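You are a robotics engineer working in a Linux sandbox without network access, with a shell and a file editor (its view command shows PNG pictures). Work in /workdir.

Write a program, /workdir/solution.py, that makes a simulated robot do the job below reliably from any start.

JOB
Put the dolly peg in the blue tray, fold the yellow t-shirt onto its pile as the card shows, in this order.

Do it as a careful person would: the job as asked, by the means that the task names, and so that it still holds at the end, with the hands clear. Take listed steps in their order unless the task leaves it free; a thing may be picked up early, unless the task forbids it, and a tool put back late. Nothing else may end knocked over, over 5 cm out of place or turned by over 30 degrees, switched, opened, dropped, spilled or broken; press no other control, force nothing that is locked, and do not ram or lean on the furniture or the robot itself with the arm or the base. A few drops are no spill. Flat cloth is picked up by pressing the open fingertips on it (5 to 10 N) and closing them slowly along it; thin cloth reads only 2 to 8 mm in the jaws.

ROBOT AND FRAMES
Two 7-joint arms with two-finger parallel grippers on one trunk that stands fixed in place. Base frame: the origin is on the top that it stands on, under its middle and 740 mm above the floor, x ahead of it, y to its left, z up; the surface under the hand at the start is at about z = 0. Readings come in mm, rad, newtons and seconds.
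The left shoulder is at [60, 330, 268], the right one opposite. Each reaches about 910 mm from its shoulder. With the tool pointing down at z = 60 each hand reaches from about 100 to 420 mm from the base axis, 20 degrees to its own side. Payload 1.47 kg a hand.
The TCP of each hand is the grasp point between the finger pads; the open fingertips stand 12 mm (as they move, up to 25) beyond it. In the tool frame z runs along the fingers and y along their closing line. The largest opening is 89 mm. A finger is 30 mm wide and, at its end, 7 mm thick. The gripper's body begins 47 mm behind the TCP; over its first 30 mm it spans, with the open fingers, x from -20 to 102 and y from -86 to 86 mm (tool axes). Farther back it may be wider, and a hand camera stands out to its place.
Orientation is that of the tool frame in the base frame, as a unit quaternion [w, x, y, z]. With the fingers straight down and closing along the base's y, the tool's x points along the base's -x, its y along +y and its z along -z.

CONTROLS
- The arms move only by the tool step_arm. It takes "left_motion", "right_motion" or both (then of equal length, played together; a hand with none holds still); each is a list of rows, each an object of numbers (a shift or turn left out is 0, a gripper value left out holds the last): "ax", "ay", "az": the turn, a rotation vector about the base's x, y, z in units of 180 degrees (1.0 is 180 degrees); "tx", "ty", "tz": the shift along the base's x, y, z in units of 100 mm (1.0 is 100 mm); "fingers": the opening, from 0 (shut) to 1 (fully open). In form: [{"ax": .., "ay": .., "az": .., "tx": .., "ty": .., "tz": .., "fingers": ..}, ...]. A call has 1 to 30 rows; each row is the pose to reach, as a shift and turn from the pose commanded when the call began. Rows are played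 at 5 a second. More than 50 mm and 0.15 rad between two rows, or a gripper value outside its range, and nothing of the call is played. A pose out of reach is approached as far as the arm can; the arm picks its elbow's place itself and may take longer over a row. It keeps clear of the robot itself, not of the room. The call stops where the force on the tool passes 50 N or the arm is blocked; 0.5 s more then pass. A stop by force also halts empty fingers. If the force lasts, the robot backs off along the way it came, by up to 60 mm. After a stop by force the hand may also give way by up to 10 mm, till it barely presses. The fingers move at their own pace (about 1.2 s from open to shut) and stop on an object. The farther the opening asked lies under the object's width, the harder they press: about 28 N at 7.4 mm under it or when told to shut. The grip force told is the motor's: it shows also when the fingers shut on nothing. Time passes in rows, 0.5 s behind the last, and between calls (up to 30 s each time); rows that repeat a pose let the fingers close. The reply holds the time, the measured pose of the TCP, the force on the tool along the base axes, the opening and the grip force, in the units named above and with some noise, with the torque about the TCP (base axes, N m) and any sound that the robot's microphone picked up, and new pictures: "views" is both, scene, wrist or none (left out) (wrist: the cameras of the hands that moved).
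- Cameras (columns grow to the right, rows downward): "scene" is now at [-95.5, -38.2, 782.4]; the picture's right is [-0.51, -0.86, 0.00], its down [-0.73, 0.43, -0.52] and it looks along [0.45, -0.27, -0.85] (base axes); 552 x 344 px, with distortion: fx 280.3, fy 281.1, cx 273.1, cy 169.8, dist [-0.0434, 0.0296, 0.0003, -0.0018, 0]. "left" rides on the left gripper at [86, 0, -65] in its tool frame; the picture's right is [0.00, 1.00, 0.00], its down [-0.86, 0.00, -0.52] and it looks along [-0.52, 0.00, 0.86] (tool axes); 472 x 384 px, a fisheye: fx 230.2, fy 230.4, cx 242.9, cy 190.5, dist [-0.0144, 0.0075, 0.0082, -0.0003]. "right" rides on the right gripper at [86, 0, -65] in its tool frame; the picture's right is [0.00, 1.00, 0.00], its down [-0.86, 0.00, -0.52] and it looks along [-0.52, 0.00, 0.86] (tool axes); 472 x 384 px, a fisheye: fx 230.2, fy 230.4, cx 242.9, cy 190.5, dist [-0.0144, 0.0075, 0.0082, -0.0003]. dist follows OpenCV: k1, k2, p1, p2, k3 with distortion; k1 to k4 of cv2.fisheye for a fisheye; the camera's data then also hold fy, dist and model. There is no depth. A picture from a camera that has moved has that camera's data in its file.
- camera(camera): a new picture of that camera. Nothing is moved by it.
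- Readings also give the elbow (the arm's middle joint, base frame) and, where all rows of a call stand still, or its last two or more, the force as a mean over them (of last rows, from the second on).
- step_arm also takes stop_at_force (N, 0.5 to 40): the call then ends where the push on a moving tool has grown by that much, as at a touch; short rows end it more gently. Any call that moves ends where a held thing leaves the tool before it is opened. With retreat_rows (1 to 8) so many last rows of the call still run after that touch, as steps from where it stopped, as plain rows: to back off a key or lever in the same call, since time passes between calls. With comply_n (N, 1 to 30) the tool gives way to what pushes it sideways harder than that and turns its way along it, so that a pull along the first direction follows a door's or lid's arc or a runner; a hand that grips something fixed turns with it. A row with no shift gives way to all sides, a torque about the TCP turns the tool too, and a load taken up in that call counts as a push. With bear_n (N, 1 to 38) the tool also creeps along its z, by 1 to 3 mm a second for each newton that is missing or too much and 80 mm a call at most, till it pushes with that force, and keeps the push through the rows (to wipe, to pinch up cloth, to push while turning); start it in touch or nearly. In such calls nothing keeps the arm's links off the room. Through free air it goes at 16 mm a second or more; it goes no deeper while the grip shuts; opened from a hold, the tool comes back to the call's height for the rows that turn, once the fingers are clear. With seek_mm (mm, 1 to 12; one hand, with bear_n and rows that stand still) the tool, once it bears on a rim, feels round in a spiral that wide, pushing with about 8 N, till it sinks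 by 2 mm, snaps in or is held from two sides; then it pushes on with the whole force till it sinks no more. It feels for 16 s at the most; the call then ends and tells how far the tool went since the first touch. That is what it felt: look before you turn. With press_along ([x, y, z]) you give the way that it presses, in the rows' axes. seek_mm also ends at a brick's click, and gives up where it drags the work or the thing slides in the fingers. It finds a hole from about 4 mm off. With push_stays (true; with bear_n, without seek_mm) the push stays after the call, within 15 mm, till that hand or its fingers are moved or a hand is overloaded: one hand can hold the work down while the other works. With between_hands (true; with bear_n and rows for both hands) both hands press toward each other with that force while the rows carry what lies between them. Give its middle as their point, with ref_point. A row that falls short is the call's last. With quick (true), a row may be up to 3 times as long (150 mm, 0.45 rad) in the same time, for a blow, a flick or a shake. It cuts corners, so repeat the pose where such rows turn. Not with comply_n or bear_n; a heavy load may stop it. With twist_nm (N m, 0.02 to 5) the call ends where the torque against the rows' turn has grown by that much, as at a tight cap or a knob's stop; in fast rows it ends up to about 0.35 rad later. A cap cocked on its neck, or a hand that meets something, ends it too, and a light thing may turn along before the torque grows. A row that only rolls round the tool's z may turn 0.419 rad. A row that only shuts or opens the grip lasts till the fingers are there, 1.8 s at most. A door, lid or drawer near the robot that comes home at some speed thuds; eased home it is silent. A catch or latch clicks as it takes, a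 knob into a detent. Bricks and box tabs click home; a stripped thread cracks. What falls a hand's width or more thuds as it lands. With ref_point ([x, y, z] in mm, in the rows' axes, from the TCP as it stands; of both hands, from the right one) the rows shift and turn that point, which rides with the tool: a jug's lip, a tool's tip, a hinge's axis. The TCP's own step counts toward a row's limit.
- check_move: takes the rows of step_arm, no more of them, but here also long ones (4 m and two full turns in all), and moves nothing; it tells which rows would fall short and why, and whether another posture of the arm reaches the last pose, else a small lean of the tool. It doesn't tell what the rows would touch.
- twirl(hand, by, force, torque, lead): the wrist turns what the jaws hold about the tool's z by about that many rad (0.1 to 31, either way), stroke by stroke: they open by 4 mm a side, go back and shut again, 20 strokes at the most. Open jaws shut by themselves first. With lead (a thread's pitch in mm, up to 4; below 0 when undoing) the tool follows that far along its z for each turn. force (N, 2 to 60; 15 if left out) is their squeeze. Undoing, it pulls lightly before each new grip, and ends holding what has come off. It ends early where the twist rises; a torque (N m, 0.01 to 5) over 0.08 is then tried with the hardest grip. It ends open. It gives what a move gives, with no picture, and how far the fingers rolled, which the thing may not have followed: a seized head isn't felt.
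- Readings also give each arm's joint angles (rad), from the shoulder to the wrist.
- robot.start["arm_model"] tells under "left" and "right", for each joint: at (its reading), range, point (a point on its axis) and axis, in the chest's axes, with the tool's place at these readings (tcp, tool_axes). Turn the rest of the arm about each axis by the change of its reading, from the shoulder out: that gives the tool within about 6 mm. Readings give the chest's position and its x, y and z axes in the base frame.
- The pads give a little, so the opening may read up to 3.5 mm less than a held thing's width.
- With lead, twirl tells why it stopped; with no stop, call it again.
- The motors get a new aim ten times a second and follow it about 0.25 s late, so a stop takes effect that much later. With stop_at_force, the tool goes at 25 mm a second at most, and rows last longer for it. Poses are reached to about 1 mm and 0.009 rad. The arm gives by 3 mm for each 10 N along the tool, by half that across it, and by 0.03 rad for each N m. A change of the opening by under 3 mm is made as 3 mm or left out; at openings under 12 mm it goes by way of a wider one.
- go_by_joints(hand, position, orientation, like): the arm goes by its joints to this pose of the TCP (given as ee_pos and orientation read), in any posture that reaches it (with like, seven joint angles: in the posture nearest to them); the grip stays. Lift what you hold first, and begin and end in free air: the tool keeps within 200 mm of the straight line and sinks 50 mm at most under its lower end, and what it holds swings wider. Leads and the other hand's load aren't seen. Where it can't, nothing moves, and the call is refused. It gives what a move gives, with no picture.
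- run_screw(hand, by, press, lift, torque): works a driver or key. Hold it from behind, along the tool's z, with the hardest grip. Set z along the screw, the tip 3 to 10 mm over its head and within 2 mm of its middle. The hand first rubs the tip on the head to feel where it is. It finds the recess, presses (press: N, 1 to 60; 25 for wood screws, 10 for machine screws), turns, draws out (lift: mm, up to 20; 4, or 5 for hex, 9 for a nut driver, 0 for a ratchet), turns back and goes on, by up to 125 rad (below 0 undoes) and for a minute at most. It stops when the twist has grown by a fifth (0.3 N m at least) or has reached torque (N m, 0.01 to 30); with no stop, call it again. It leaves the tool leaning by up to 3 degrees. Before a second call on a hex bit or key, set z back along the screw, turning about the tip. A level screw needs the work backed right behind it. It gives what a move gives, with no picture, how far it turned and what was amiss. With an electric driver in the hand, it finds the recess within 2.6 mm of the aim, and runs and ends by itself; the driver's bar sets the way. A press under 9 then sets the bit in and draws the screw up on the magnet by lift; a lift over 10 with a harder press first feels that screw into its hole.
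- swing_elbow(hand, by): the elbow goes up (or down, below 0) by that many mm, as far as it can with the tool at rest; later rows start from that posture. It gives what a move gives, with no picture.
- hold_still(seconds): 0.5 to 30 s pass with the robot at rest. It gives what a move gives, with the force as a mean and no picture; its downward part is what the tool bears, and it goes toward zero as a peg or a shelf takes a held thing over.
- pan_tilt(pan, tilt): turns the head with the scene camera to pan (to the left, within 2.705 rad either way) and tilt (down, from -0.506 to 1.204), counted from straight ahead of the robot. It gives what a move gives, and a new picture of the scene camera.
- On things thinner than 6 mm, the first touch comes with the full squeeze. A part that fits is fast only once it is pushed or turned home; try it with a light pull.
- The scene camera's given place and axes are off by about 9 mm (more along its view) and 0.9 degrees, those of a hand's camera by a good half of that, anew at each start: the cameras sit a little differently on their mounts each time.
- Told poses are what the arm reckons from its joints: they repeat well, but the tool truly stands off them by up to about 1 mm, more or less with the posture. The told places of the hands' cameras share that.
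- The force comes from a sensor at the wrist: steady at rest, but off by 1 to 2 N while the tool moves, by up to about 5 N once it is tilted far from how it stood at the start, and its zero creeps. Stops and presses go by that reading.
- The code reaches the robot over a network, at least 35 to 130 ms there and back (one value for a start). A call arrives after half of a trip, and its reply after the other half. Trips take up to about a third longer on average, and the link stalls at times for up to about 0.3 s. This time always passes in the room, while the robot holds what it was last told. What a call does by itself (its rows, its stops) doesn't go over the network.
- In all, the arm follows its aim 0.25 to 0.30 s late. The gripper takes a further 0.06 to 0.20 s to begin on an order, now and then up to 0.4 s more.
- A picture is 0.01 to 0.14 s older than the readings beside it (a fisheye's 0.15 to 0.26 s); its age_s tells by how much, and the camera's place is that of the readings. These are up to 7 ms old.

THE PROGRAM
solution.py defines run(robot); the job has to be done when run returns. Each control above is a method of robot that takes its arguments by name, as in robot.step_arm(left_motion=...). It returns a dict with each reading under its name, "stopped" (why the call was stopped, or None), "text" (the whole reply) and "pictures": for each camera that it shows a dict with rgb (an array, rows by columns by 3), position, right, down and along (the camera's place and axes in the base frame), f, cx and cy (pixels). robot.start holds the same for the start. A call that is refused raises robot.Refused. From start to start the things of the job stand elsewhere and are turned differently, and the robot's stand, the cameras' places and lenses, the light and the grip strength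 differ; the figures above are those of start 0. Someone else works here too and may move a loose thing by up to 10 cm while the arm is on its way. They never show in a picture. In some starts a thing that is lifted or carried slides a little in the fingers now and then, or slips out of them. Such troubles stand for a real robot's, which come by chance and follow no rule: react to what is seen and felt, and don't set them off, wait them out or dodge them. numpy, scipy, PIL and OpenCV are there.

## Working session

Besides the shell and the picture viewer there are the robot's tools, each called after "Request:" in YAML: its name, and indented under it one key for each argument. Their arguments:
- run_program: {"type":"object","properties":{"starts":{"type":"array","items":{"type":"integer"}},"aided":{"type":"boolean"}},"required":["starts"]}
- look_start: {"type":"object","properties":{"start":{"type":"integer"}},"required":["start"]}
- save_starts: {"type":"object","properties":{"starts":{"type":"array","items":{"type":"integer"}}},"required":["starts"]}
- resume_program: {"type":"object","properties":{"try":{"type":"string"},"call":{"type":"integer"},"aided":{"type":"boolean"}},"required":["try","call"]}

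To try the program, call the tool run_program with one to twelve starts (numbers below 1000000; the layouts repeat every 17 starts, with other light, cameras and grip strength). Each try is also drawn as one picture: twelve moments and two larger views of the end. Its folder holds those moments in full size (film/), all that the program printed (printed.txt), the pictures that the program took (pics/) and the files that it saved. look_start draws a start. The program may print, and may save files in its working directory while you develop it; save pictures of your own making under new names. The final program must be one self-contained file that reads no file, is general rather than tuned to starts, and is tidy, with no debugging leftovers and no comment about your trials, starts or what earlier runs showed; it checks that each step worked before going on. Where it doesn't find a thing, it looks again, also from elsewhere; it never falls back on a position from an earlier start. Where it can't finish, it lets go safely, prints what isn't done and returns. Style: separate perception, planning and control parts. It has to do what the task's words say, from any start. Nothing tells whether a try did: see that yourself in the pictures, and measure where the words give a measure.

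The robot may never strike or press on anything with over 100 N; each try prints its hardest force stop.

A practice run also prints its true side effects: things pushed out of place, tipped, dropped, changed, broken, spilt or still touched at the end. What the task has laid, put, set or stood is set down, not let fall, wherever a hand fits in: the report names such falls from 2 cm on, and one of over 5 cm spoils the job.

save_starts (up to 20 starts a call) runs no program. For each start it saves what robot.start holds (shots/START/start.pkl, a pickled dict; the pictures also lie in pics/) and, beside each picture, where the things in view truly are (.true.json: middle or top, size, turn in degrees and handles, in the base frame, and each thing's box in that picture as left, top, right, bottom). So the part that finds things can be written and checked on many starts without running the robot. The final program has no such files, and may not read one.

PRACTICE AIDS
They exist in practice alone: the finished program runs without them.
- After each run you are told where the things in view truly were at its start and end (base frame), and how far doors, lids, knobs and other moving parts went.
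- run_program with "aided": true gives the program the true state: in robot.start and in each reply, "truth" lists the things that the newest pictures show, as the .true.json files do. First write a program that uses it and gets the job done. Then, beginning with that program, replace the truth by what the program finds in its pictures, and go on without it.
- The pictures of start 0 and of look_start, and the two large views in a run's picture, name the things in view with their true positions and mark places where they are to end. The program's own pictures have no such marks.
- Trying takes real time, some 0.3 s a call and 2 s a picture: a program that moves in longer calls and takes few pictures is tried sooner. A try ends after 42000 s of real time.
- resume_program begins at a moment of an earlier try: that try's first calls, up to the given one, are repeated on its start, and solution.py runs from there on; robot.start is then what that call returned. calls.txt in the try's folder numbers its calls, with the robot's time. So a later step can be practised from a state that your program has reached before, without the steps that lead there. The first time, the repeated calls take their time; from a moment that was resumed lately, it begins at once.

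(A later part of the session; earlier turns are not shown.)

```bash
cd /workdir; ls; ls src dev; wc -l src/*; cat src/a_head.py
```

```text
__pycache__
dev
pics
runs
shots
solution.py
src
start0
dev:
base.py
cam.py
dbg.py
e1.py
e2.py
e3.py
e4.py
e5.py
e6.py
e7.py
ed.py
ids.py
kin.py
load.txt
m1.png
m2.png
mj.py
mk.sh
mock.py
mont.py
pics.py
prim.py
pv.py
quiet.py
rv.py
sm.py
t.py
t2.py
tb.py
viz.py

src:
a_head.py
b_percept.py
c_plan.py
d_control.py
e_job.py
  112 src/a_head.py
  285 src/b_percept.py
  170 src/c_plan.py
  170 src/d_control.py
  175 src/e_job.py
  912 total
"""Put the dolly peg in the blue tray, then fold the yellow t-shirt onto its pile.

All places are in the bench frame (mm): x runs along the bench from the tray toward the pile,
y toward the bench's free edge, z up from its top. Angles are in degrees about z.
"""
import math
from dataclasses import dataclass, replace

import cv2
import numpy as np
from scipy.ndimage import gaussian_filter1d
from scipy.optimize import least_squares
from scipy.spatial import cKDTree
from scipy.spatial.transform import Rotation

BENCH = Rotation.from_euler('z', -45, degrees=True)   # turns bench axes into base axes
UP = np.array([0.0, 0.0, 1.0])
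HANDS = ('left', 'right')


class Trouble(Exception):
    """A step could not be done."""


class NotSeen(Trouble):
    """A thing could not be made out in a picture."""


def heading(angle):
    return np.array([math.cos(math.radians(angle)), math.sin(math.radians(angle)), 0.0])


def bearing(vector):
    return math.degrees(math.atan2(vector[1], vector[0]))


def nearest_turn(angle, near, period=360):
    """The angle, plus whole periods, that is closest to `near`."""
    return near + (angle - near + period / 2) % period - period / 2


def to_bench(vector):
    return BENCH.inv().apply(np.asarray(vector, float))


def tool_frame(reading, hand):
    """Place and rotation of a hand's TCP in the bench frame."""
    w, x, y, z = reading[hand + '_orientation']
    return to_bench(reading[hand + '_ee_pos']), BENCH.inv() * Rotation.from_quat([x, y, z, w])


@dataclass(frozen=True)
class Frame:
    """Axes on the bench top: `along` at the given angle, `across` to the left of it."""
    origin: np.ndarray
    angle: float

    @property
    def along(self):
        return heading(self.angle)

    @property
    def across(self):
        return heading(self.angle + 90)

    def point(self, along, across=0.0, z=0.0):
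        return self.origin * [1, 1, 0] + along * self.along + across * self.across + z * UP

    def local(self, points):
        """(along, across) coordinates of bench points."""
        offset = np.asarray(points)[..., :2] - self.origin[:2]
        return np.stack([offset @ self.along[:2], offset @ self.across[:2]], -1)


@dataclass(frozen=True)
class Box:
    """A rectangular thing. Its frame stands in the middle of one short edge and points along it."""
    frame: Frame
    length: float
    width: float
    top: float = 0.0

    @property
    def middle(self):
        return self.frame.point(self.length / 2)

    @property
    def corners(self):
        return np.array([self.frame.point(along * self.length, across * self.width)
                         for along, across in ((0, -0.5), (1, -0.5), (1, 0.5), (0, 0.5))])

    def distance(self, points):
        """How far bench points lie outside the rectangle (below 0: inside)."""
        excess = np.abs(self.frame.local(points) - [self.length / 2, 0]) - [self.length / 2, self.width / 2]
        return np.linalg.norm(np.maximum(excess, 0), axis=-1) + np.minimum(excess.max(-1), 0)


@dataclass(frozen=True)
class Shirt:
    """The spread shirt. Its frame stands in the middle of the hem and points to the collar."""
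    frame: Frame
    length: float
    width: float
    shoulder: float      # how far from the hem the shoulder lies, at the line where the side is folded


@dataclass(frozen=True)
class HalfFolded:
    """The shirt with one side folded in. Its frame stands at the hem end of that fold and runs along it."""
    frame: Frame
    hem_corner: np.ndarray
    sleeve_tip: np.ndarray
```

```bash
cd /workdir; cat src/b_percept.py
```

```text
# ================================================================ perception

MAP_ORIGIN = np.array([-50.0, -250.0])    # the top views cover the bench at 1 mm to a pixel
MAP_SIZE = (1250, 700)
MOUNT_ERROR = np.array([5, 5, 5, 0.01, 0.01, 0.01])    # how far a camera may sit off its told place (mm, rad)
CLOTH_TOP = 2.0


def disc(radius):
    return cv2.getStructuringElement(cv2.MORPH_ELLIPSE, (2 * radius + 1,) * 2)


def grown(mask, by):
    return cv2.dilate(mask.astype(np.uint8), disc(by)) > 0


def opened(mask, by):
    return cv2.morphologyEx(mask.astype(np.uint8), cv2.MORPH_OPEN, disc(by)) > 0


def closed(mask, by):
    return cv2.morphologyEx(mask.astype(np.uint8), cv2.MORPH_CLOSE, disc(by)) > 0


def area(outline):
    return cv2.contourArea(outline.astype(np.float32))


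def centre_of(outline):
    moments = cv2.moments(outline.astype(np.float32))
    return np.array([moments['m10'], moments['m01'], 0]) / moments['m00']


def normals_of(outline):
    tangents = np.roll(outline, -4, 0) - np.roll(outline, 4, 0)
    return tangents[:, ::-1] * [-1, 1] / (np.linalg.norm(tangents, axis=1, keepdims=True) + 1e-9)


class Picture:
    """A picture of a hand's fisheye camera; `mount` corrects the camera's told place and axes."""

    def __init__(self, shot, mount):
        self.shot = shot
        told = to_bench([shot['right'], shot['down'], shot['along']])
        self.position = to_bench(shot['position']) + mount[:3] @ told
        self.axes = Rotation.from_rotvec(mount[3:]).as_matrix() @ told

    def rays(self, points, z):
        """Directions, in the camera's axes, to these points at the height z."""
        return (np.insert(points[..., :2], 2, z, axis=-1) - self.position) @ self.axes.T

    def ground(self, rays, z):
        """Where rays meet the height z."""
        ways = rays @ self.axes
        return self.position[:2] + ways[..., :2] * (z - self.position[2]) / ways[..., 2:]

    def colours(self, points, z):
        """Colours of the points at the height z; black where they are out of view."""
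        rays, shot = self.rays(points, z), self.shot
        off_axis = np.hypot(rays[..., 0], rays[..., 1]) + 1e-9
        angle = np.arctan2(off_axis, rays[..., 2])
        scale = angle * np.polyval([*shot['dist'][::-1], 1], angle ** 2) / off_axis
        columns = np.where(angle < 1.02, shot['f'] * rays[..., 0] * scale + shot['cx'], -9)
        rows = shot['fy'] * rays[..., 1] * scale + shot['cy']
        smooth = cv2.GaussianBlur(shot['rgb'].astype(np.float32), (0, 0), 0.6)
        return cv2.remap(smooth, columns.astype(np.float32), rows.astype(np.float32), cv2.INTER_LINEAR)


class TopView:
    """A picture laid out on the plane at the height z, and sorted by colour."""

    def __init__(self, picture, z):
        self.picture, self.z = picture, z
        grid = np.stack(np.meshgrid(*map(np.arange, MAP_SIZE)), -1) + MAP_ORIGIN
        colours = picture.colours(grid, z) + 1
        red, green, blue = colours.transpose(2, 0, 1)
        teal = (green > 1.12 * red) & (blue > 0.85 * green) & (blue < 1.1 * green) & (green > 50)
        if teal.sum() < 3000:
            raise NotSeen('the bench is not in view')
        bench = np.median(colours[teal], axis=0)
        red, green, blue = (colours / bench).transpose(2, 0, 1)
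        self.lit = colours.max(-1) > 0.42 * bench[1]
        self.yellowness = (green - blue) / (green + blue) * self.lit
        self.warmth = (red - green) / (red + green) * self.lit
        self.bench = self.lit & (np.abs(self.yellowness) < 0.07) & (np.abs(self.warmth) < 0.06)
        self.yellow = opened((self.yellowness > 0.3) & (self.warmth > 0.1), 3)
        self.cloth = grown(self.yellow, 5) & (self.yellowness > 0.16)

    @staticmethod
    def outlines(mask, least):
        """Outlines of the mask's patches with at least this area, the largest first."""
        contours = cv2.findContours(mask.astype(np.uint8), cv2.RETR_EXTERNAL, cv2.CHAIN_APPROX_NONE)[0]
        return [gaussian_filter1d(contour[:, 0] + MAP_ORIGIN, 1.5, axis=0, mode='wrap')
                for contour in sorted(contours, key=cv2.contourArea, reverse=True) if cv2.contourArea(contour) >= least]

    @staticmethod
    def region(outline):
        mask = np.zeros(MAP_SIZE[::-1], np.uint8)
        return cv2.fillPoly(mask, [np.rint(outline[:, :2] - MAP_ORIGIN).astype(np.int32)], 1) > 0

    @staticmethod
    def at(mask, points):
        cells = np.clip(np.rint(points[..., :2] - MAP_ORIGIN).astype(int), 0, np.array(MAP_SIZE) - 1)
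        return mask[cells[..., 1], cells[..., 0]]

    def hull(self, points):
        """The convex outline round these points."""
        return self.outlines(self.region(cv2.convexHull(points[:, :2].astype(np.float32))[:, 0]), 0)[0]

    def hidden_by(self, box):
        """The part of the view that a box covers."""
        lid = self.picture.ground(self.picture.rays(box.corners, box.top), self.z)
        return grown(self.region(self.hull(np.vstack([lid, box.corners[:, :2]]))), 8)

    def cloth_near(self, place, least, pile=None):
        """Outline of the piece of yellow cloth that is nearest to a place."""
        mask = self.cloth if pile is None else opened(self.cloth & ~self.hidden_by(pile), 3)
        pieces = self.outlines(mask, least)
        if not pieces:
            raise NotSeen('no yellow cloth is in view')
        return min(pieces, key=lambda piece: np.linalg.norm((centre_of(piece) - place)[:2]))

    def free_edges(self, outline):
        """Which of an outline's points border on something that is seen, so that they are true edges."""
        return self.at(self.lit, outline + 9 * normals_of(outline))

    def whole(self, outline, name):
        if self.free_edges(outline).mean() < 0.95:
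            raise NotSeen(f'the {name} is partly hidden')
        return outline

    def print_in(self, outline):
        """Middle of the print on a piece of cloth, or None if it shows none."""
        inside = ~grown(~self.region(outline), 6)
        rows, columns = np.nonzero(opened(inside & self.lit & ~self.bench & (self.yellowness < 0.12), 4))
        return np.array([*(MAP_ORIGIN + [columns.mean(), rows.mean()]), 0]) if len(rows) > 800 else None


def fit_mount(pictures):
    """The camera's mounting error that brings several pictures of the spread shirt into line."""
    rays = []
    for picture in pictures:
        view = TopView(picture, CLOTH_TOP)
        outline = spread_outline(view)
        rays.append(picture.rays(outline[view.at(view.bench, outline + 9 * normals_of(outline))], CLOTH_TOP))

    def misfit(scaled):
        first, *others = [Picture(picture.shot, scaled * MOUNT_ERROR).ground(seen, CLOTH_TOP)
                          for picture, seen in zip(pictures, rays)]
        points = np.vstack(others)[::3]
        nearest = cKDTree(first).query(points)[1]
        gaps = np.sum((points - first[nearest]) * normals_of(first)[nearest], axis=1)
        return np.r_[np.arcsinh(gaps) / 3, scaled]

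    return least_squares(misfit, np.zeros(6), max_nfev=40).x * MOUNT_ERROR


def height_of(pictures, points, z):
    """The true height of a spot that two pictures show at these points of the plane z."""
    gaps = [np.subtract(*[picture.ground(picture.rays(point, z), level) for picture, point in zip(pictures, points)])
            for level in (z, z + 1)]
    slope = gaps[1] - gaps[0]
    return z - gaps[0] @ slope / (slope @ slope)


def fit_edge(along, across):
    """Offset and slope of the straight line through most of these points."""
    if len(along) < 25:
        raise NotSeen('an edge of the cloth is missing')
    return least_squares(lambda line: line[0] + line[1] * along - across, [np.median(across), 0], loss='soft_l1').x


def side_line(frame, outline, side, start, end):
    """The outline's left (1) or right (-1) edge between two stations, as offset and slope in the frame."""
    along, across = frame.local(outline).T
    chosen = (along > start) & (along < end) & (side * normals_of(outline) @ frame.across[:2] > 0.7)
    return fit_edge(along[chosen], across[chosen])


def end_station(frame, outline, side, low, high):
    """Where the outline's front (1) or rear (-1) end lies, between two offsets across the frame."""
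    along, across = frame.local(outline).T
    chosen = (across > low) & (across < high) & (side * normals_of(outline) @ frame.along[:2] > 0.5)
    if chosen.sum() < 5:
        raise NotSeen('an end of the cloth is missing')
    return float(np.median(along[chosen]))


def fit_box(outline, angle, top=0.0, straight=(0.1, 0.85)):
    """The rectangle that fits an outline which points roughly at this angle; its sides are straight in the given part."""
    frame = Frame(centre_of(outline), angle)
    for _ in range(3):
        along = frame.local(outline)[:, 0]
        stations = along.min() + np.ptp(along) * np.array(straight)
        left, right = (side_line(frame, outline, side, *stations) for side in (1, -1))
        width = left[0] - right[0] + (left[1] - right[1]) * stations.mean()
        frame = Frame(frame.point(0, (left[0] + right[0]) / 2), frame.angle + math.degrees((left[1] + right[1]) / 2))
    rear = end_station(frame, outline, -1, -0.4 * width, 0.4 * width)
    return Box(Frame(frame.point(rear), frame.angle), frame.local(outline)[:, 0].max() - rear, width, top)


def enclosing_box(outline, top):
    (x, y), sides, angle = cv2.minAreaRect(outline.astype(np.float32))
    angle += 90 * (sides[1] > sides[0])
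    return Box(Frame(np.array([x, y, 0]) - max(sides) / 2 * heading(angle), angle), max(sides), min(sides), top)


def find_tray(picture):
    view = TopView(picture, 22)
    for outline in view.outlines(opened(closed((view.yellowness < -0.11) & (view.warmth < 0.03), 4), 5), 7000):
        tray = enclosing_box(outline, 30)
        if 120 < tray.length < 200 and 80 < tray.width < 140:
            return tray
    raise NotSeen('the blue tray is not in view')


def find_peg(picture, z=8.0):
    """The one patch of bare wood that has the size of a dolly peg."""
    view = TopView(picture, z)
    wood = opened(closed((view.warmth > 0.12) & ~view.cloth, 3), 3)
    pegs = [enclosing_box(outline, z + 8) for outline in view.outlines(wood, 700)]
    pegs = [peg for peg in pegs if 80 < peg.length < 120 and 9 < peg.width < 33]
    if not pegs:
        raise NotSeen('the dolly peg is not in view')
    return min(pegs, key=lambda peg: abs(peg.length - 100) + abs(peg.width - 16))


def spread_outline(view):
    pieces = view.outlines(view.cloth, 30000)
    if not pieces:
        raise NotSeen('the spread shirt is not in view')
    return pieces[0]


def find_shirt(picture, fold_line):
    """The spread shirt, face up."""
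    view = TopView(picture, CLOTH_TOP)
    outline = view.whole(spread_outline(view), 'shirt')
    mark = view.print_in(outline)
    if mark is None:
        raise NotSeen('the shirt shows no print')
    body = fit_box(outline, bearing(mark - centre_of(outline)), straight=(0.05, 0.5))
    return Shirt(body.frame, body.length, body.width, end_station(body.frame, outline, 1, fold_line, fold_line + 24))


def find_printed(picture, z, near=None):
    """A folded shirt that lies collar side up at the height z, and the middle of its print."""
    view = TopView(picture, z)
    hulls = [hull for hull in map(view.hull, view.outlines(view.cloth, 15000)) if area(hull) < 70000]
    pieces = [(piece, mark) for piece, mark in zip(hulls, map(view.print_in, hulls)) if mark is not None]
    if not pieces:
        raise NotSeen('the pile is not in view')
    piece, mark = pieces[0] if near is None else min(pieces, key=lambda found: np.linalg.norm(found[1] - near))
    return fit_box(piece, bearing(centre_of(piece) - mark), z), mark


def find_half_folded(picture, expected, pile):
    """The shirt, face down with one side folded in, where it lies about as the box `expected`."""
    view = TopView(picture, CLOTH_TOP + 2)
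    outline = view.whole(view.cloth_near(expected.middle, 50000, pile), 'shirt')
    offset, slope = side_line(expected.frame, outline, -1, 40, expected.length - 70)
    frame = Frame(expected.frame.point(0, offset), expected.frame.angle + math.degrees(slope))
    along, across = frame.local(outline).T
    hem = end_station(frame, outline, -1, 20, expected.width)
    offset, slope = side_line(frame, outline, 1, hem + 15, hem + 120)
    far = offset + slope * hem
    corner = frame.point(end_station(frame, outline, -1, far - 50, far - 10), far)
    tip = np.argmax(across)
    return HalfFolded(Frame(frame.point(hem), frame.angle), corner, frame.point(along[tip], across[tip]))


def find_folded(picture, expected, pile):
    """The shirt, folded to a rectangle that lies about as the box `expected`."""
    view = TopView(picture, expected.top)
    outline = view.whole(view.cloth_near(expected.middle, 20000, pile), 'shirt')
    return fit_box(view.hull(outline) if expected.length < 300 else outline, expected.frame.angle, expected.top)


def find_collar(picture, strip, pile):
    """How far along the strip its collar end reaches."""
    view = TopView(picture, strip.top)
    along, across = strip.frame.local(view.cloth_near(strip.middle, 5000, pile)).T
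    return float(along[np.abs(across) < strip.width / 2].max())
```

```bash
cd /workdir; cat src/c_plan.py; cat src/d_control.py
```

```text
# ================================================================ planning

LEVEL = np.zeros(3)
ROLL_MARGIN = 17       # the wrist can't roll its camera to within this angle of the arm's base
HEM_REACH = 805        # from the left shoulder, the farthest place to which the hem is laid


class P:
    ll, rl, gd, beta, pitch, roll, drag, parts, force = 15, 0, 34, 8, 30, 170, 200, (0.7, 0.4, 0), 8
    aa, ag, ab, als, ars, ah = 18, 46, 0, 20, 0, 10
    ca, cg, cb, ch, ct, cs, ci = 12, 36, 0, 42, 15, 18, 17


@dataclass(frozen=True)
class Pose:
    """A hand's pose. The hand's camera sits on the side opposite to `yaw`; the jaws close across it."""
    tip: np.ndarray             # the fingertips' lowest point
    yaw: float
    lean: np.ndarray = None     # where the fingers point off the vertical, as a vector in degrees
    gap: float = None           # opening of the jaws; None keeps it

    def __post_init__(self):
        object.__setattr__(self, 'tip', np.array(self.tip, float))
        object.__setattr__(self, 'lean', LEVEL if self.lean is None else self.lean)

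    def moved(self, shift, **changes):
        return replace(self, tip=self.tip + shift, **changes)


@dataclass
class Stroke:
    """One handling of the cloth. For each hand: where it pinches, the legs of its way, and how it lets go."""
    grips: dict
    legs: list
    release: dict
    thickness: dict = None      # the least opening that shows all layers to be held
    inward: np.ndarray = None   # which way a pinch is shifted to take more cloth


def view_of(place, yaw, height):
    """A pose from which the hand's camera sees a place in the clear part of its picture."""
    return Pose(place * [1, 1, 0] + (55 - 0.35 * height) * heading(yaw) + height * UP, yaw)


def far_view_of(place, shoulder, aside=0.0):
    """A pose from which the hand's camera looks straight down on a far place."""
    outward = bearing(place - shoulder)
    return Pose(Frame(place, outward).point(-45, aside, 270), outward + 180, 28 * heading(outward))


def plan_workspace(tray):
    """Where the shirt is folded: the middle of its hem, clear of the tray and within reach of both hands."""
    frame = Frame(np.array([300.0, 176.0, 0.0]), -15)
    return Frame(frame.point(0) + [max(0.0, frame.local(tray.corners)[:, 0].max() + 24), 0, 0], frame.angle)


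def edge_grip(edge, outward, gather, yaw, lean=None):
    """One finger just outside the cloth's edge, the other `gather` mm inside it."""
    gap = gather + 6
    return Pose(edge * [1, 1, 0] + outward * (6 - gap / 2) + UP, yaw, lean, gap)


def sweep_off(pose, forward, gap=16, length=45):
    """Opens a little and slides on, so that the pinched edge drops flat behind the fingers."""
    steps = ((1, 0), (2, 0), (4, 0), (0.35 * length, 0), (0.7 * length, 0), (length, 2), (length + 3, 25), (0.5 * length, 80))
    return [pose.moved(forward * ahead + UP * up, gap=gap) for ahead, up in steps]


def plan_turn_over(shirt, goal, half):
    """Lifts the shirt by one fold line and lays it face down on `goal`, which also brings that side in."""
    frame = shirt.frame
    span = shirt.shoulder - 24 - P.aa
    grips = {'left': Pose(frame.point(P.aa, half + P.als, 3), frame.angle + 270, P.ab * frame.along, gap=P.ag),
             'right': Pose(frame.point(shirt.shoulder - 18, half + P.ars, 4), frame.angle + 360, 8 * frame.along, gap=30)}

    def both(left, angle, extra=0.0, tilt=0.0):
        right = left + span * heading(angle) - extra * heading(angle + 90)
        return Pose(left, angle + 270), Pose(right, angle + 360, tilt * heading(angle + 90))

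    start, end = grips['left'].tip, goal.point(P.aa, 22 - half)
    peeled = start - 110 * frame.across - 35 * frame.along + 196 * UP
    hanging = end + 380 * goal.across + 335 * UP
    swung = (peeled + hanging) / 2 * [1, 1, 0] + 30 * goal.across + 340 * UP
    turn = [both(peeled, frame.angle + 10), both(swung, (frame.angle + 10 + goal.angle) / 2), both(hanging, goal.angle - 2)]
    lay = [both(end + ahead * goal.across + height * UP, goal.angle, extra, tilt)
           for ahead, height, extra, tilt in ((280, 205, 0, 0), (110, 75, 8, 0), (30, 28, 14, 4), (0, P.ah, 16, 5))]
    legs = [dict(zip(HANDS, map(list, zip(*leg)))) for leg in (turn, lay)]
    left, right = lay[-1]
    release = {'left': sweep_off(left, 0 * UP, 30), 'right': sweep_off(right, -goal.across, 30, 15)}
    return Stroke(grips, legs, release, {'left': 2.9, 'right': 2.5}, frame.along)


def plan_side(shirt, width):
    """Folds the far side over, by its hem corner and its sleeve tip, to leave a strip of this width."""
    frame = shirt.frame
    grips, arcs = {}, {}
    for hand, edge, gather, height, tilt in (('left', shirt.hem_corner + 15 * frame.along, 16, 16, 20),
                                             ('right', shirt.sleeve_tip - 5 * frame.along, 20, 22, 12)):
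        grips[hand] = edge_grip(edge, frame.across, gather, frame.angle + 180)
        held = replace(grips[hand], gap=None)
        radius = frame.local(edge)[1] - width - 18
        arcs[hand] = [held.moved(-frame.across * radius * (1 - math.cos(part * math.pi))
                                 + UP * (0.75 * radius * math.sin(part * math.pi) + height * part),
                                 lean=tilt * part * frame.across)
                      for part in (0.3, 0.5, 0.7, 0.86, 1.0)]
    release = {hand: sweep_off(arc[-1], -frame.across) for hand, arc in arcs.items()}
    return Stroke(grips, [arcs], release, dict.fromkeys(HANDS, 1.2), -frame.across)


def hem_pose(strip, shoulders, hand, ahead, height, forward=0.0):
    """A hand at a corner of the hem, leaning clear of the other hand, with its camera on the outside."""
    frame = strip.frame
    if hand == 'left':
        return Pose(frame.point(ahead, strip.width / 2 - P.ci, height), frame.angle + 270, forward * frame.along - P.ll * frame.across)
    tip = frame.point(ahead, P.ci - strip.width / 2, height)
    return Pose(tip, max(frame.angle + 85, bearing(tip - shoulders[hand]) + ROLL_MARGIN), forward * frame.along + P.rl * frame.across)


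def plan_hem_lift(strip, shoulders):
    """Raises the hem by its corners and draws the strip back till its collar end is within reach of both hands."""
    grips = {hand: replace(hem_pose(strip, shoulders, hand, P.ca, 1, P.cb), gap=P.cg) for hand in HANDS}
    collar = strip.frame.point(strip.length, strip.width / 2)
    back = max(0.0, np.linalg.norm((collar - shoulders['left'])[:2]) - HEM_REACH)
    leg = {hand: [hem_pose(strip, shoulders, hand, ahead, height) for ahead, height in ((35 - back / 2, 80), (64 - back, 100))]
           for hand in HANDS}
    return Stroke(grips, [leg], {}, dict.fromkeys(HANDS, 3.5), strip.frame.along)


def plan_hem_lay(strip, shoulders, collar, length):
    """Lays the raised hem toward the collar end, now at `collar`, to leave a packet of this length."""
    fold = collar - length
    reach = strip.length - length - 20
    way = ((-0.15, 0.78 * reach), (0.2, 0.75 * reach), (0.55, 0.55 * reach), (0.85, P.ch + 20), (1, P.ch))
    leg = {hand: [hem_pose(strip, shoulders, hand, fold + part * reach, height, -P.ct * max(part, 0) * (hand == 'right'))
                  for part, height in way] for hand in HANDS}
    return Stroke({}, [leg], {hand: sweep_off(path[-1], strip.frame.along, P.cs, 36) for hand, path in leg.items()})


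def plan_carry(packet, pile, shoulder):
    """Rolls the packet over by its folded edge, takes it to the pile and draws it onto it from the collar end.

    Drawn along behind the hand, its sides droop toward its underside, and so it spreads when it is laid.
    """
    frame = packet.frame
    drop = packet.length - 25
    last = nearest_turn(pile.frame.angle + 180, 90)

    skew = max(0.0, bearing(frame.point(14) - shoulder) + ROLL_MARGIN - frame.angle - 90)

    def held(tip, way, pitch):
        return Pose(tip, way + 90 + skew * pitch / P.pitch, pitch * heading(way))

    grip = edge_grip(frame.point(0), -frame.along, P.gd, frame.angle + 90 + skew).moved(3 * UP)
    end = packet.length
    roll = [held(frame.point(ahead, 0, height), frame.angle, pitch)
            for ahead, height, pitch in ((60, 115, 0), (135, P.roll - 5, -10), (end + 25, P.roll, -0.8 * P.pitch),
                                         (end + 115, 150, -P.pitch), (end + P.drag, 125, -P.pitch))]

    def over_pile(past_collar, height, pitch):
        return held(pile.frame.point(pile.length - past_collar, 0, pile.top + height), last, pitch)

    ready = over_pile(-30, drop + 15, -P.pitch)
    swing = [held(roll[-1].tip + (ready.tip - roll[-1].tip) * [ahead, ahead, up], frame.angle + turn * (last - frame.angle), -P.pitch)
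             for ahead, up, turn in ((0.15, 0.6, 0.15), (0.35, 1, 0.5), (0.7, 1, 0.85), (1, 1, 1))]
    lay = [over_pile(*point) for point in ((-30, drop - 30, -P.pitch), (15, drop - 35, -P.pitch), (drop - 60, 45, -P.pitch),
                                           (pile.length - 20, 18, -0.7 * P.pitch))]
    legs = [{'right': leg} for leg in (roll[:3], roll[3:], swing, lay[:2], lay[2:])]
    return Stroke({'right': grip}, legs, {'right': sweep_off(lay[-1], -pile.frame.along, 30, 30)}, {'right': 3.5}, frame.along)


# ================================================================ control

FINGER_REACH = 24      # the nearly shut fingertips stand this far beyond the TCP
FULL_GAP = 89
CALL_ROWS = 13
WRIST_REACH = 640      # farthest that the wrist is sent from the shoulder
WRIST_ROOM = 350       # nearest that a raised wrist is sent to it


class Arm:
    """Kinematics of one arm, in the bench frame."""

    def __init__(self, start, hand):
        model, chest = start['arm_model'][hand], np.array(start['chest position'])
        self.rest = np.array(model['at'])
        self.limits = np.array(model['range'])
        self.points = to_bench(np.array(model['point']) + chest)
        self.axes = to_bench(model['axis'])
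        self.tcp = to_bench(np.array(model['tcp']) + chest)
        self.tool = BENCH.inv() * Rotation.from_matrix(np.array(model['tool_axes']).T)
        self.shoulder = np.append(self.points[0, :2], chest[2])

    def forward(self, joints):
        """TCP, tool rotation and the joints' points and axes at these joint angles."""
        turns = Rotation.from_rotvec(self.axes * (joints - self.rest)[:, None]).as_matrix()
        turn, shift, points, axes = np.eye(3), np.zeros(3), [], []
        for point, axis, own in zip(self.points, self.axes, turns):
            points.append(turn @ point + shift)
            axes.append(turn @ axis)
            shift = shift + turn @ (point - own @ point)
            turn = turn @ own
        return turn @ self.tcp + shift, Rotation.from_matrix(turn) * self.tool, np.array(points), np.array(axes)

    def posture(self, tcp, rotation):
        """Joint angles for a tool frame, with the elbow up."""
        joints = np.array([0.0, 0.2, 0.0, 2.0, 0.0, 0.9, 0.0])
        here = bearing(self.forward(joints)[0] - self.shoulder)
        joints[0] = math.radians(nearest_turn(bearing(tcp - self.shoulder) - here, 0))
        left_over = (self.forward(joints)[1].inv() * rotation).as_rotvec()[2]
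        joints[6] = np.clip(left_over, *self.limits[6])
        free = np.arange(7) != 2
        for _ in range(25):
            place, turn, points, axes = self.forward(joints)
            error = np.r_[(tcp - place) / 300, (rotation * turn.inv()).as_rotvec()]
            jacobian = np.vstack([np.cross(axes, place - points).T / 300, axes.T])[:, free]
            change = np.linalg.solve(jacobian.T @ jacobian + 1e-3 * np.eye(6), jacobian.T @ error)
            joints[free] += change / max(1.0, np.abs(change).max() / 0.4)
            if np.abs(change).max() < 1e-3:
                break
        joints[6] = nearest_turn(joints[6], 0, 2 * math.pi)
        return np.clip(joints, *self.limits.T)

    def frame(self, pose):
        """TCP and rotation for a pose, leaned outward as the reach demands, or inward to keep the elbow off the wall."""
        upright = Rotation.from_euler('yz', [180, pose.yaw], degrees=True)
        wanted = Rotation.from_rotvec(np.radians(np.cross(pose.lean, UP))) * upright
        outward = np.cross(heading(bearing(pose.tip - self.shoulder)), UP)
        extra = 0
        for _ in range(70):
            rotation = Rotation.from_rotvec(math.radians(extra) * outward) * wanted
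            x, y, z = rotation.as_matrix().T
            tcp = pose.tip - FINGER_REACH * z + UP * (15 * abs(x[2]) + 7 * abs(y[2]))
            wrist = tcp - 247 * z - self.shoulder
            radial = wrist - z * (wrist @ z)
            if np.linalg.norm(wrist - 76 * radial / np.linalg.norm(radial)) > WRIST_REACH:
                extra += 1
            elif np.linalg.norm(wrist[:2]) < min(WRIST_ROOM, WRIST_ROOM - 60 + 0.6 * pose.tip[2]):
                extra -= 1
            else:
                break
        return tcp, rotation


class Rig:
    """Moves the hands and takes pictures."""

    def __init__(self, robot):
        self.robot = robot
        self.reading = robot.start
        self.arms = {hand: Arm(robot.start, hand) for hand in HANDS}
        self.poses = {}

    def width(self, hand):
        return self.reading[hand + '_width']

    def tip(self, hand):
        tcp, rotation = tool_frame(self.reading, hand)
        return tcp + rotation.apply([0, 0, FINGER_REACH])

    def _call(self, control, **arguments):
        try:
            self.reading = control(**arguments)
        except self.robot.Refused as refusal:
            raise Trouble(f'a move was refused ({refusal})')
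        if self.reading['stopped']:
            raise Trouble(f'a move was stopped ({self.reading["stopped"]})')

    def _rows(self, hand, track):
        here, turned = tool_frame(self.reading, hand)
        rows = []
        for tcp, rotation, gap in track:
            shift = BENCH.apply(tcp - here) / 100
            turn = BENCH.apply((rotation * turned.inv()).as_rotvec()) / math.pi
            rows.append(dict(zip(('tx', 'ty', 'tz', 'ax', 'ay', 'az'), map(float, (*shift, *turn)))))
            if gap is not None:
                rows[-1]['fingers'] = float(gap) / FULL_GAP
        return rows

    def _play(self, tracks, **options):
        """Plays, for each hand, a list of (tcp, rotation, gap)."""
        motions = {hand + '_motion': self._rows(hand, track) for hand, track in tracks.items()}
        self._call(self.robot.step_arm, **motions, **options)

    def _follow(self, tracks):
        """Plays long tracks in several calls, and goes on from where a call ends early."""
        done, count, early = 0, len(next(iter(tracks.values()))), 0
        size = math.ceil(count / math.ceil(count / CALL_ROWS))
        while done < count:
            part = {hand: track[done:done + size] for hand, track in tracks.items()}
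            self._play(part)
            misses = np.max([[np.linalg.norm(row[0] - tool_frame(self.reading, hand)[0]) for row in track]
                             for hand, track in part.items()], axis=0)
            if misses[-1] < 10:
                done += len(misses)
            elif early < 3:
                done, early = done + int(np.argmin(misses)) + (misses.min() < 4), early + 1
            else:
                raise Trouble('a hand could not follow its way')

    def move(self, paths, step=40.0):
        """Takes the hands together through their lists of poses, `step` mm to a row at most."""
        frames = {hand: [tool_frame(self.reading, hand)] + [self.arms[hand].frame(pose) for pose in path]
                  for hand, path in paths.items()}
        tracks = {hand: [] for hand in paths}
        for leg in range(len(next(iter(paths.values())))):
            changes = {hand: (frame[leg + 1][0] - frame[leg][0], (frame[leg + 1][1] * frame[leg][1].inv()).as_rotvec())
                       for hand, frame in frames.items()}
            rows = max(math.ceil(max(np.linalg.norm(shift) / step, np.linalg.norm(turn) / 0.13, 1))
                       for shift, turn in changes.values())
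            for hand, (shift, turn) in changes.items():
                tcp, rotation = frames[hand][leg]
                tracks[hand] += [(tcp + shift * part, Rotation.from_rotvec(turn * part) * rotation, paths[hand][leg].gap)
                                 for part in np.arange(1, rows + 1) / rows]
        self._follow(tracks)
        self.poses.update({hand: path[-1] for hand, path in paths.items()})

    def travel(self, hand, pose):
        """Takes an empty hand through free air to a pose, in a posture with the elbow up."""
        tcp, rotation = self.arms[hand].frame(pose)
        x, y, z, w = (BENCH * rotation).as_quat().tolist()
        self._call(self.robot.go_by_joints, hand=hand, position=BENCH.apply(tcp).tolist(), orientation=[w, x, y, z],
                   like=self.arms[hand].posture(tcp, rotation).tolist())
        self.poses[hand] = pose

    def photograph(self, hand='right'):
        self._call(self.robot.hold_still, seconds=0.5)
        return self.robot.camera(camera=hand)['pictures'][hand]

    def set_gaps(self, gaps):
        self._play({hand: [(*tool_frame(self.reading, hand), gap)] for hand, gap in gaps.items()})

    def pinch(self, poses, force=8.0):
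        """Presses the open fingertips on the cloth and shuts them along it, step by step."""
        self.move({hand: [pose.moved(35 * UP), pose.moved(3 * UP)] for hand, pose in poses.items()}, step=45)
        for parts in ([1] * 4, *[[part] for part in P.parts]):
            tracks = {hand: [(*tool_frame(self.reading, hand), max(13, part * pose.gap) if part else 0) for part in parts]
                      for hand, pose in poses.items()}
            self._play(tracks, bear_n=P.force, press_along=[0, 0, -1])
```

```bash
cd /workdir; cat src/e_job.py; cat dev/dbg.py dev/ids.py dev/e7.py dev/mk.sh dev/ed.py
```

```text
# ================================================================ the job

PARKED = Pose((200, 480, 250), 180)
BENCH_MIDDLE = np.array([475.0, 95.0, 0.0])
OVERVIEWS = [view_of(BENCH_MIDDLE + [aside, 12, 0], 270, height) for aside, height in ((0, 320), (200, 280), (-200, 280))]


class Job:
    def __init__(self, robot):
        self.rig = Rig(robot)
        self.shoulders = {hand: arm.shoulder for hand, arm in self.rig.arms.items()}
        self.mount = np.zeros(6)

    def picture(self):
        return Picture(self.rig.photograph(), self.mount)

    def look(self, pose):
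        self.rig.travel('right', pose)
        if self.rig.width('right') < FULL_GAP - 5:
            self.rig.set_gaps({'right': FULL_GAP})
        return self.picture()

    def search(self, finder, poses):
        """Looks from one pose after another till the finder has what it wants."""
        for pose in poses:
            try:
                return finder(self.look(pose))
            except NotSeen as failure:
                last = failure
        raise last

    def search_around(self, finder, place, yaw, height):
        return self.search(finder, [view_of(place, yaw, height), view_of(place, yaw - 20, height + 70),
                                    view_of(place, 180, height + 70)])

    def calibrate(self):
        self.rig.travel('left', PARKED)
        middle = self.search(lambda picture: centre_of(spread_outline(TopView(picture, CLOTH_TOP))), OVERVIEWS)
        pictures = [self.look(view_of(middle + [aside, out, 0], yaw, height))
                    for aside, out, yaw, height in ((0, 0, 270, 330), (0, 20, 190, 220), (0, 60, 110, 300), (200, 20, 270, 280))]
        self.mount = fit_mount(pictures)

    # ---------------------------------------------------------------- the peg

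    def pick_peg(self, peg):
        rig = self.rig
        for _ in range(4):
            grip = Pose(peg.middle + UP * (peg.top - 13), nearest_turn(peg.frame.angle, 240, 180))
            before, peg = peg, find_peg(self.look(grip.moved(120 * UP)), peg.top - 8)
            if np.linalg.norm(peg.middle - before.middle) < 12:
                break
        grip = Pose(peg.middle + UP * (peg.top - 13), nearest_turn(peg.frame.angle, grip.yaw, 180), gap=49)
        rig.move({'right': [grip.moved(70 * UP), grip.moved(40 * UP), grip.moved(15 * UP), grip]}, step=20)
        rig.set_gaps({'right': 0})
        rig.move({'right': [grip.moved(42 * UP, gap=None)]})
        return self.holds_peg()

    def holds_peg(self):
        return 9 < self.rig.width('right') < 22

    def place_peg(self, tray):
        rig = self.rig
        for _ in range(3):
            yaw = nearest_turn(tray.frame.angle, 265, 180)
            low = Pose(tray.middle + 50 * UP, yaw)
            rig.move({'right': [low, low.moved(20 * heading(yaw) + 60 * UP)]})
            if not self.holds_peg():
                return
            before, tray = tray, find_tray(self.picture())
            if np.linalg.norm(tray.middle - before.middle) < 15:
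                break
        place = Pose(tray.middle + 9 * UP, nearest_turn(tray.frame.angle, yaw, 180))
        rig.move({'right': [place.moved(45 * UP), place.moved(20 * UP), place]}, step=20)
        rig.set_gaps({'right': 40})
        rig.move({'right': [place.moved(80 * UP)]})

    def stow_peg(self):
        for _ in range(5):
            self.tray = self.search(find_tray, OVERVIEWS)
            peg = self.search(find_peg, OVERVIEWS)
            if self.tray.distance(peg.middle) < 40:
                picture = self.look(view_of(self.tray.middle, 270, 170))
                self.tray, peg = find_tray(picture), find_peg(picture, 12)
                if self.tray.distance(peg.corners).max() < 3:
                    return
            try:
                if self.pick_peg(peg):
                    self.place_peg(self.tray)
                    picture = self.look(view_of(self.tray.middle, 270, 170))
                    self.tray, peg = find_tray(picture), find_peg(picture, 12)
                    if self.tray.distance(peg.corners).max() < 3:
                        return
            except NotSeen:
                continue
        raise Trouble('the peg is not in the tray')

    # ---------------------------------------------------------------- the shirt

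    def find_pile(self):
        rough = self.search(lambda picture: find_printed(picture, 35)[0], OVERVIEWS[1:] + OVERVIEWS[:1]).middle
        pictures = [self.look(far_view_of(rough, self.shoulders['right'], aside)) for aside in (130, 0)]
        top = height_of(pictures, [find_printed(picture, 35, rough)[1] for picture in pictures], 35)
        return replace(find_printed(pictures[-1], top - 3, rough)[0], top=top + 5)

    def take(self, stroke):
        rig = self.rig
        for hand in ('right', 'left'):
            if hand in stroke.grips:
                rig.travel(hand, stroke.grips[hand].moved(110 * UP))
        grips, weak = dict(stroke.grips), list(stroke.grips)
        for attempt in range(3):
            if attempt:
                rig.move({hand: [grip.moved(4 * UP, gap=None)] for hand, grip in grips.items()})
                rig.set_gaps({hand: grips[hand].gap for hand in weak})
                grips.update({hand: grips[hand].moved(4 * stroke.inward, gap=grips[hand].gap + 10) for hand in weak})
            rig.pinch({hand: grips[hand] for hand in weak})
            rig.move({hand: [grip.moved(24 * UP, gap=None)] for hand, grip in grips.items()})
            weak = [hand for hand in grips if rig.width(hand) < stroke.thickness[hand]]
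            if not weak:
                break

    def perform(self, stroke):
        rig = self.rig
        if stroke.grips:
            self.take(stroke)
        for leg in stroke.legs:
            rig.move(leg)
        if stroke.release:
            rig.move(stroke.release)
            if 'left' in stroke.release:
                rig.travel('left', PARKED)

    def turn_over(self):
        half = self.pile.width / 2 + 2
        shirt = self.search(lambda picture: find_shirt(picture, half), OVERVIEWS)
        goal = plan_workspace(self.tray)
        self.perform(plan_turn_over(shirt, goal, half))
        return Box(goal, shirt.length, 2 * half, 6)

    def fold_side(self, strip):
        middle = strip.frame.point(strip.length / 2, 75)
        shirt = self.search_around(lambda picture: find_half_folded(picture, strip, self.pile), middle, strip.frame.angle + 270, 290)
        self.perform(plan_side(shirt, strip.width))
        return replace(strip, frame=Frame(shirt.frame.point(0, strip.width / 2 + 6), shirt.frame.angle))

    def fold_hem(self, expected):
        strip = self.search_around(lambda picture: find_folded(picture, expected, self.pile), expected.middle, expected.frame.angle + 270, 250)
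        lift = plan_hem_lift(strip, self.shoulders)
        self.perform(lift)
        collar = min(strip.length, strip.frame.local(lift.legs[-1]['left'][-1].tip)[0] + strip.length - 52)
        length = self.pile.length + 8
        self.perform(plan_hem_lay(strip, self.shoulders, collar, length))
        return Box(Frame(strip.frame.point(collar - length), strip.frame.angle), length, strip.width, 10)

    def stack(self, expected):
        packet = self.search_around(lambda picture: find_folded(picture, expected, self.pile), expected.middle, expected.frame.angle + 270, 170)
        self.pile = self.find_pile()
        self.perform(plan_carry(packet, self.pile, self.shoulders['right']))
        picture = self.look(far_view_of(self.pile.middle, self.shoulders['right']))
        return find_printed(picture, self.pile.top + 8, self.pile.middle)

    def run(self):
        self.calibrate()
        self.stow_peg()
        self.pile = self.find_pile()
        self.stack(self.fold_hem(self.fold_side(self.turn_over())))


def run(robot):
    try:
        Job(robot).run()
    except Trouble as trouble:
        print('Not done:', trouble)


# ---------------------------------------------------------------- development aids
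import builtins, pickle, time, functools, traceback
np.set_printoptions(precision=1, suppress=True, linewidth=200)
_LOG = open('log.txt', 'w'); _T0 = time.time(); _N = [0, 0]
def log(*a):
    builtins.print(*a, file=_LOG, flush=True)
_KNOWN = ('time', 'left_', 'right_', 'chest', 'head pan', 'left joints', 'right joints', 'truth')
def fmt(x):
    if isinstance(x, Frame): return 'F(%.0f,%.0f a%.1f)' % (*x.origin[:2], x.angle)
    if isinstance(x, Box): return 'Box(%s mid %s L%.0f W%.0f top%.0f)' % (fmt(x.frame), x.middle[:2].round(), x.length, x.width, x.top)
    if isinstance(x, HalfFolded): return 'Half(%s corner %s tip %s)' % (fmt(x.frame), x.frame.local(x.hem_corner).round(), x.frame.local(x.sleeve_tip).round())
    if isinstance(x, tuple): return ' '.join(map(fmt, x))
    if hasattr(x, 'frame'): return '%s %s' % (fmt(x.frame), {k: round(float(v)) for k, v in vars(x).items() if np.isscalar(v)})
    return str(x)
def note(rig, tag):
    r = rig.reading; _N[1] += 1
    log(tag, '#%d t=%.1f real=%.0f' % (_N[1], r['time'], time.time() - _T0), ' | '.join('%s %s F%s w%.1f q7=%.2f eY%.0f' % (h[0], rig.tip(h).round().astype(int), np.round(r[h + '_force']).astype(int), r[h + '_width'], r[h + '_joint angles'][6], to_bench(r[h + '_elbow'])[1]) for h in HANDS))
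    for line in r['text'].split('\n'):
        if line.strip() and not line.startswith(_KNOWN): log('     >', line[:300])
_call0 = Rig._call
def _call1(self, control, **a):
    try:
        _call0(self, control, **a)
    finally:
        if 'seconds' in a: _N[1] += 1
        else: note(self, '  ' + ('bear' if 'bear_n' in a else 'jump' if 'like' in a else 'step'))
Rig._call = _call1
def save(rig, cam, name, mount=None):
    r = rig.robot.camera(camera=cam); _N[0] += 1; _N[1] += 1
    f = '%02d_%s' % (_N[0], name)
    pickle.dump(dict(r['pictures'][cam], mount=mount, truth=r.get('truth'), reading={k: v for k, v in r.items() if k not in ('pictures', 'truth')}), open(f + '.pkl', 'wb'))
    log('    pic', f, '#%d' % _N[1])
    for t in r.get('truth') or []:
        if t['name'] == 'yellow t-shirt' and _STAGE[0] not in ('calibrate', 'stow_peg'):
            log('      truth', to_bench(t['own_corners'] + [t['neck']]).round().astype(int).tolist(), 'top', t['top_z'])
    return r['pictures'][cam]
_STAGE = ['']; _JOB = []
def _photo(self, hand='right'):
    self._call(self.robot.hold_still, seconds=0.5)
    return save(self, hand, _STAGE[0], _JOB[0].mount)
Rig.photograph = _photo
def _traced(name):
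    f = globals()[name]
    def g(*a, **k):
        try: out = f(*a, **k)
        except Exception as e:
            log('   ', name, 'FAILED', repr(e)); raise
        log('   ', name, '->', fmt(out * [1, 1, 1, 57, 57, 57] if name == 'fit_mount' else out)); return out
    globals()[name] = g
for _n in [n for n in globals() if n.startswith('find_')] + ['fit_mount', 'height_of', 'plan_workspace']: _traced(_n)
def _staged(name):
    f = getattr(Job, name)
    def g(self, *a, **k):
        _JOB[:] = [self]; _STAGE[0] = name; log('==', name, *map(fmt, a)); return f(self, *a, **k)
    setattr(Job, name, g)
for _n in ('calibrate', 'stow_peg', 'turn_over', 'fold_side', 'fold_hem', 'stack'): _staged(_n)
_take0 = Job.take
def _take1(self, stroke):
    _take0(self, stroke); log('    HELD', _STAGE[0], {h: self.rig.width(h) for h in stroke.grips})
Job.take = _take1
_move0 = Rig.move
WATCH = {}
def _move1(self, paths, *a, **k):
    _move0(self, paths, *a, **k)
    for cam in WATCH.get(_STAGE[0], ()): save(self, cam, _STAGE[0] + '_' + cam, _JOB[0].mount)
Rig.move = _move1
IDS = {(456.7, -74.5, 267.6): 0, (490.7, -24.7, 278.7): 1, (456.9, -73.1, 254.0): 2, (389.6, -38.6, 294.9): 3, (388.7, -41.6, 331.1): 4, (462.0, -29.0, 316.5): 5, (455.5, -81.4, 287.4): 6, (390.2, -32.0, 298.8): 7, (494.3, -31.6, 295.0): 8, (504.1, -10.9, 301.2): 9, (387.5, -57.3, 331.6): 10, (459.1, -63.3, 250.8): 11, (462.9, 4.7, 313.0): 12, (458.9, -58.1, 212.5): 13, (461.8, -26.6, 266.9): 14, (462.5, -8.5, 339.2): 15, (383.8, -76.9, 339.6): 16}
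def start_id(robot):
    p = np.array(robot.start["left_ee_pos"])
    return min(IDS.items(), key=lambda kv: np.linalg.norm(p - kv[0]))[1]
WATCH.update(fold_hem=['left', 'right'], stack=['right'])
VAR = {0: dict(), 1: dict(aa=22, ag=30, ca=9, cg=30, pitch=20), 3: dict(aa=28, ag=40, ca=15, cg=42, ch=52), 6: dict(ab=4, ct=0, gd=44),
       2: dict(aa=15, ag=40, ab=-3, ca=22, cg=30, roll=145), 4: dict(ch=52, ct=25, drag=150), 5: dict(aa=22, ag=30, ca=15, cg=42, cs=28, pitch=40), 
       8: dict(aa=28, ag=40, ca=9, cg=30, ci=22, gd=26), 7: dict(aa=15, ag=40, parts=(0.5, 0), ci=22), 13: dict(aa=22, ag=54, ca=18, cg=48, ch=52, roll=195)}
_run0 = run
def run(robot):
    v = VAR.get(start_id(robot), {}); log('variant', start_id(robot), v)
    for k, x in v.items(): setattr(P, k, x)
    try: _run0(robot)
    except Exception: log(traceback.format_exc()); raise
#!/bin/bash
cd /workdir/dev; cat ../src/a_head.py ../src/b_percept.py ../src/c_plan.py ../src/d_control.py ../src/e_job.py "$@" > ../solution.py
import os
os.chdir('/workdir/src')
def sub(f,a,b):
    s=open(f).read(); assert s.count(a)==1,(f,a,s.count(a)); open(f,'w').write(s.replace(a,b))
def tail(f,a,b):
    s=open(f).read(); assert s.count(a)==1,(f,a,s.count(a)); open(f,'w').write(s[:s.index(a)]+b)
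def between(f,a,z,b):
    s=open(f).read(); assert s.count(a)==1,(f,a,s.count(a)); i=s.index(a); j=s.index(z,i); open(f,'w').write(s[:i]+b+s[j:])
```

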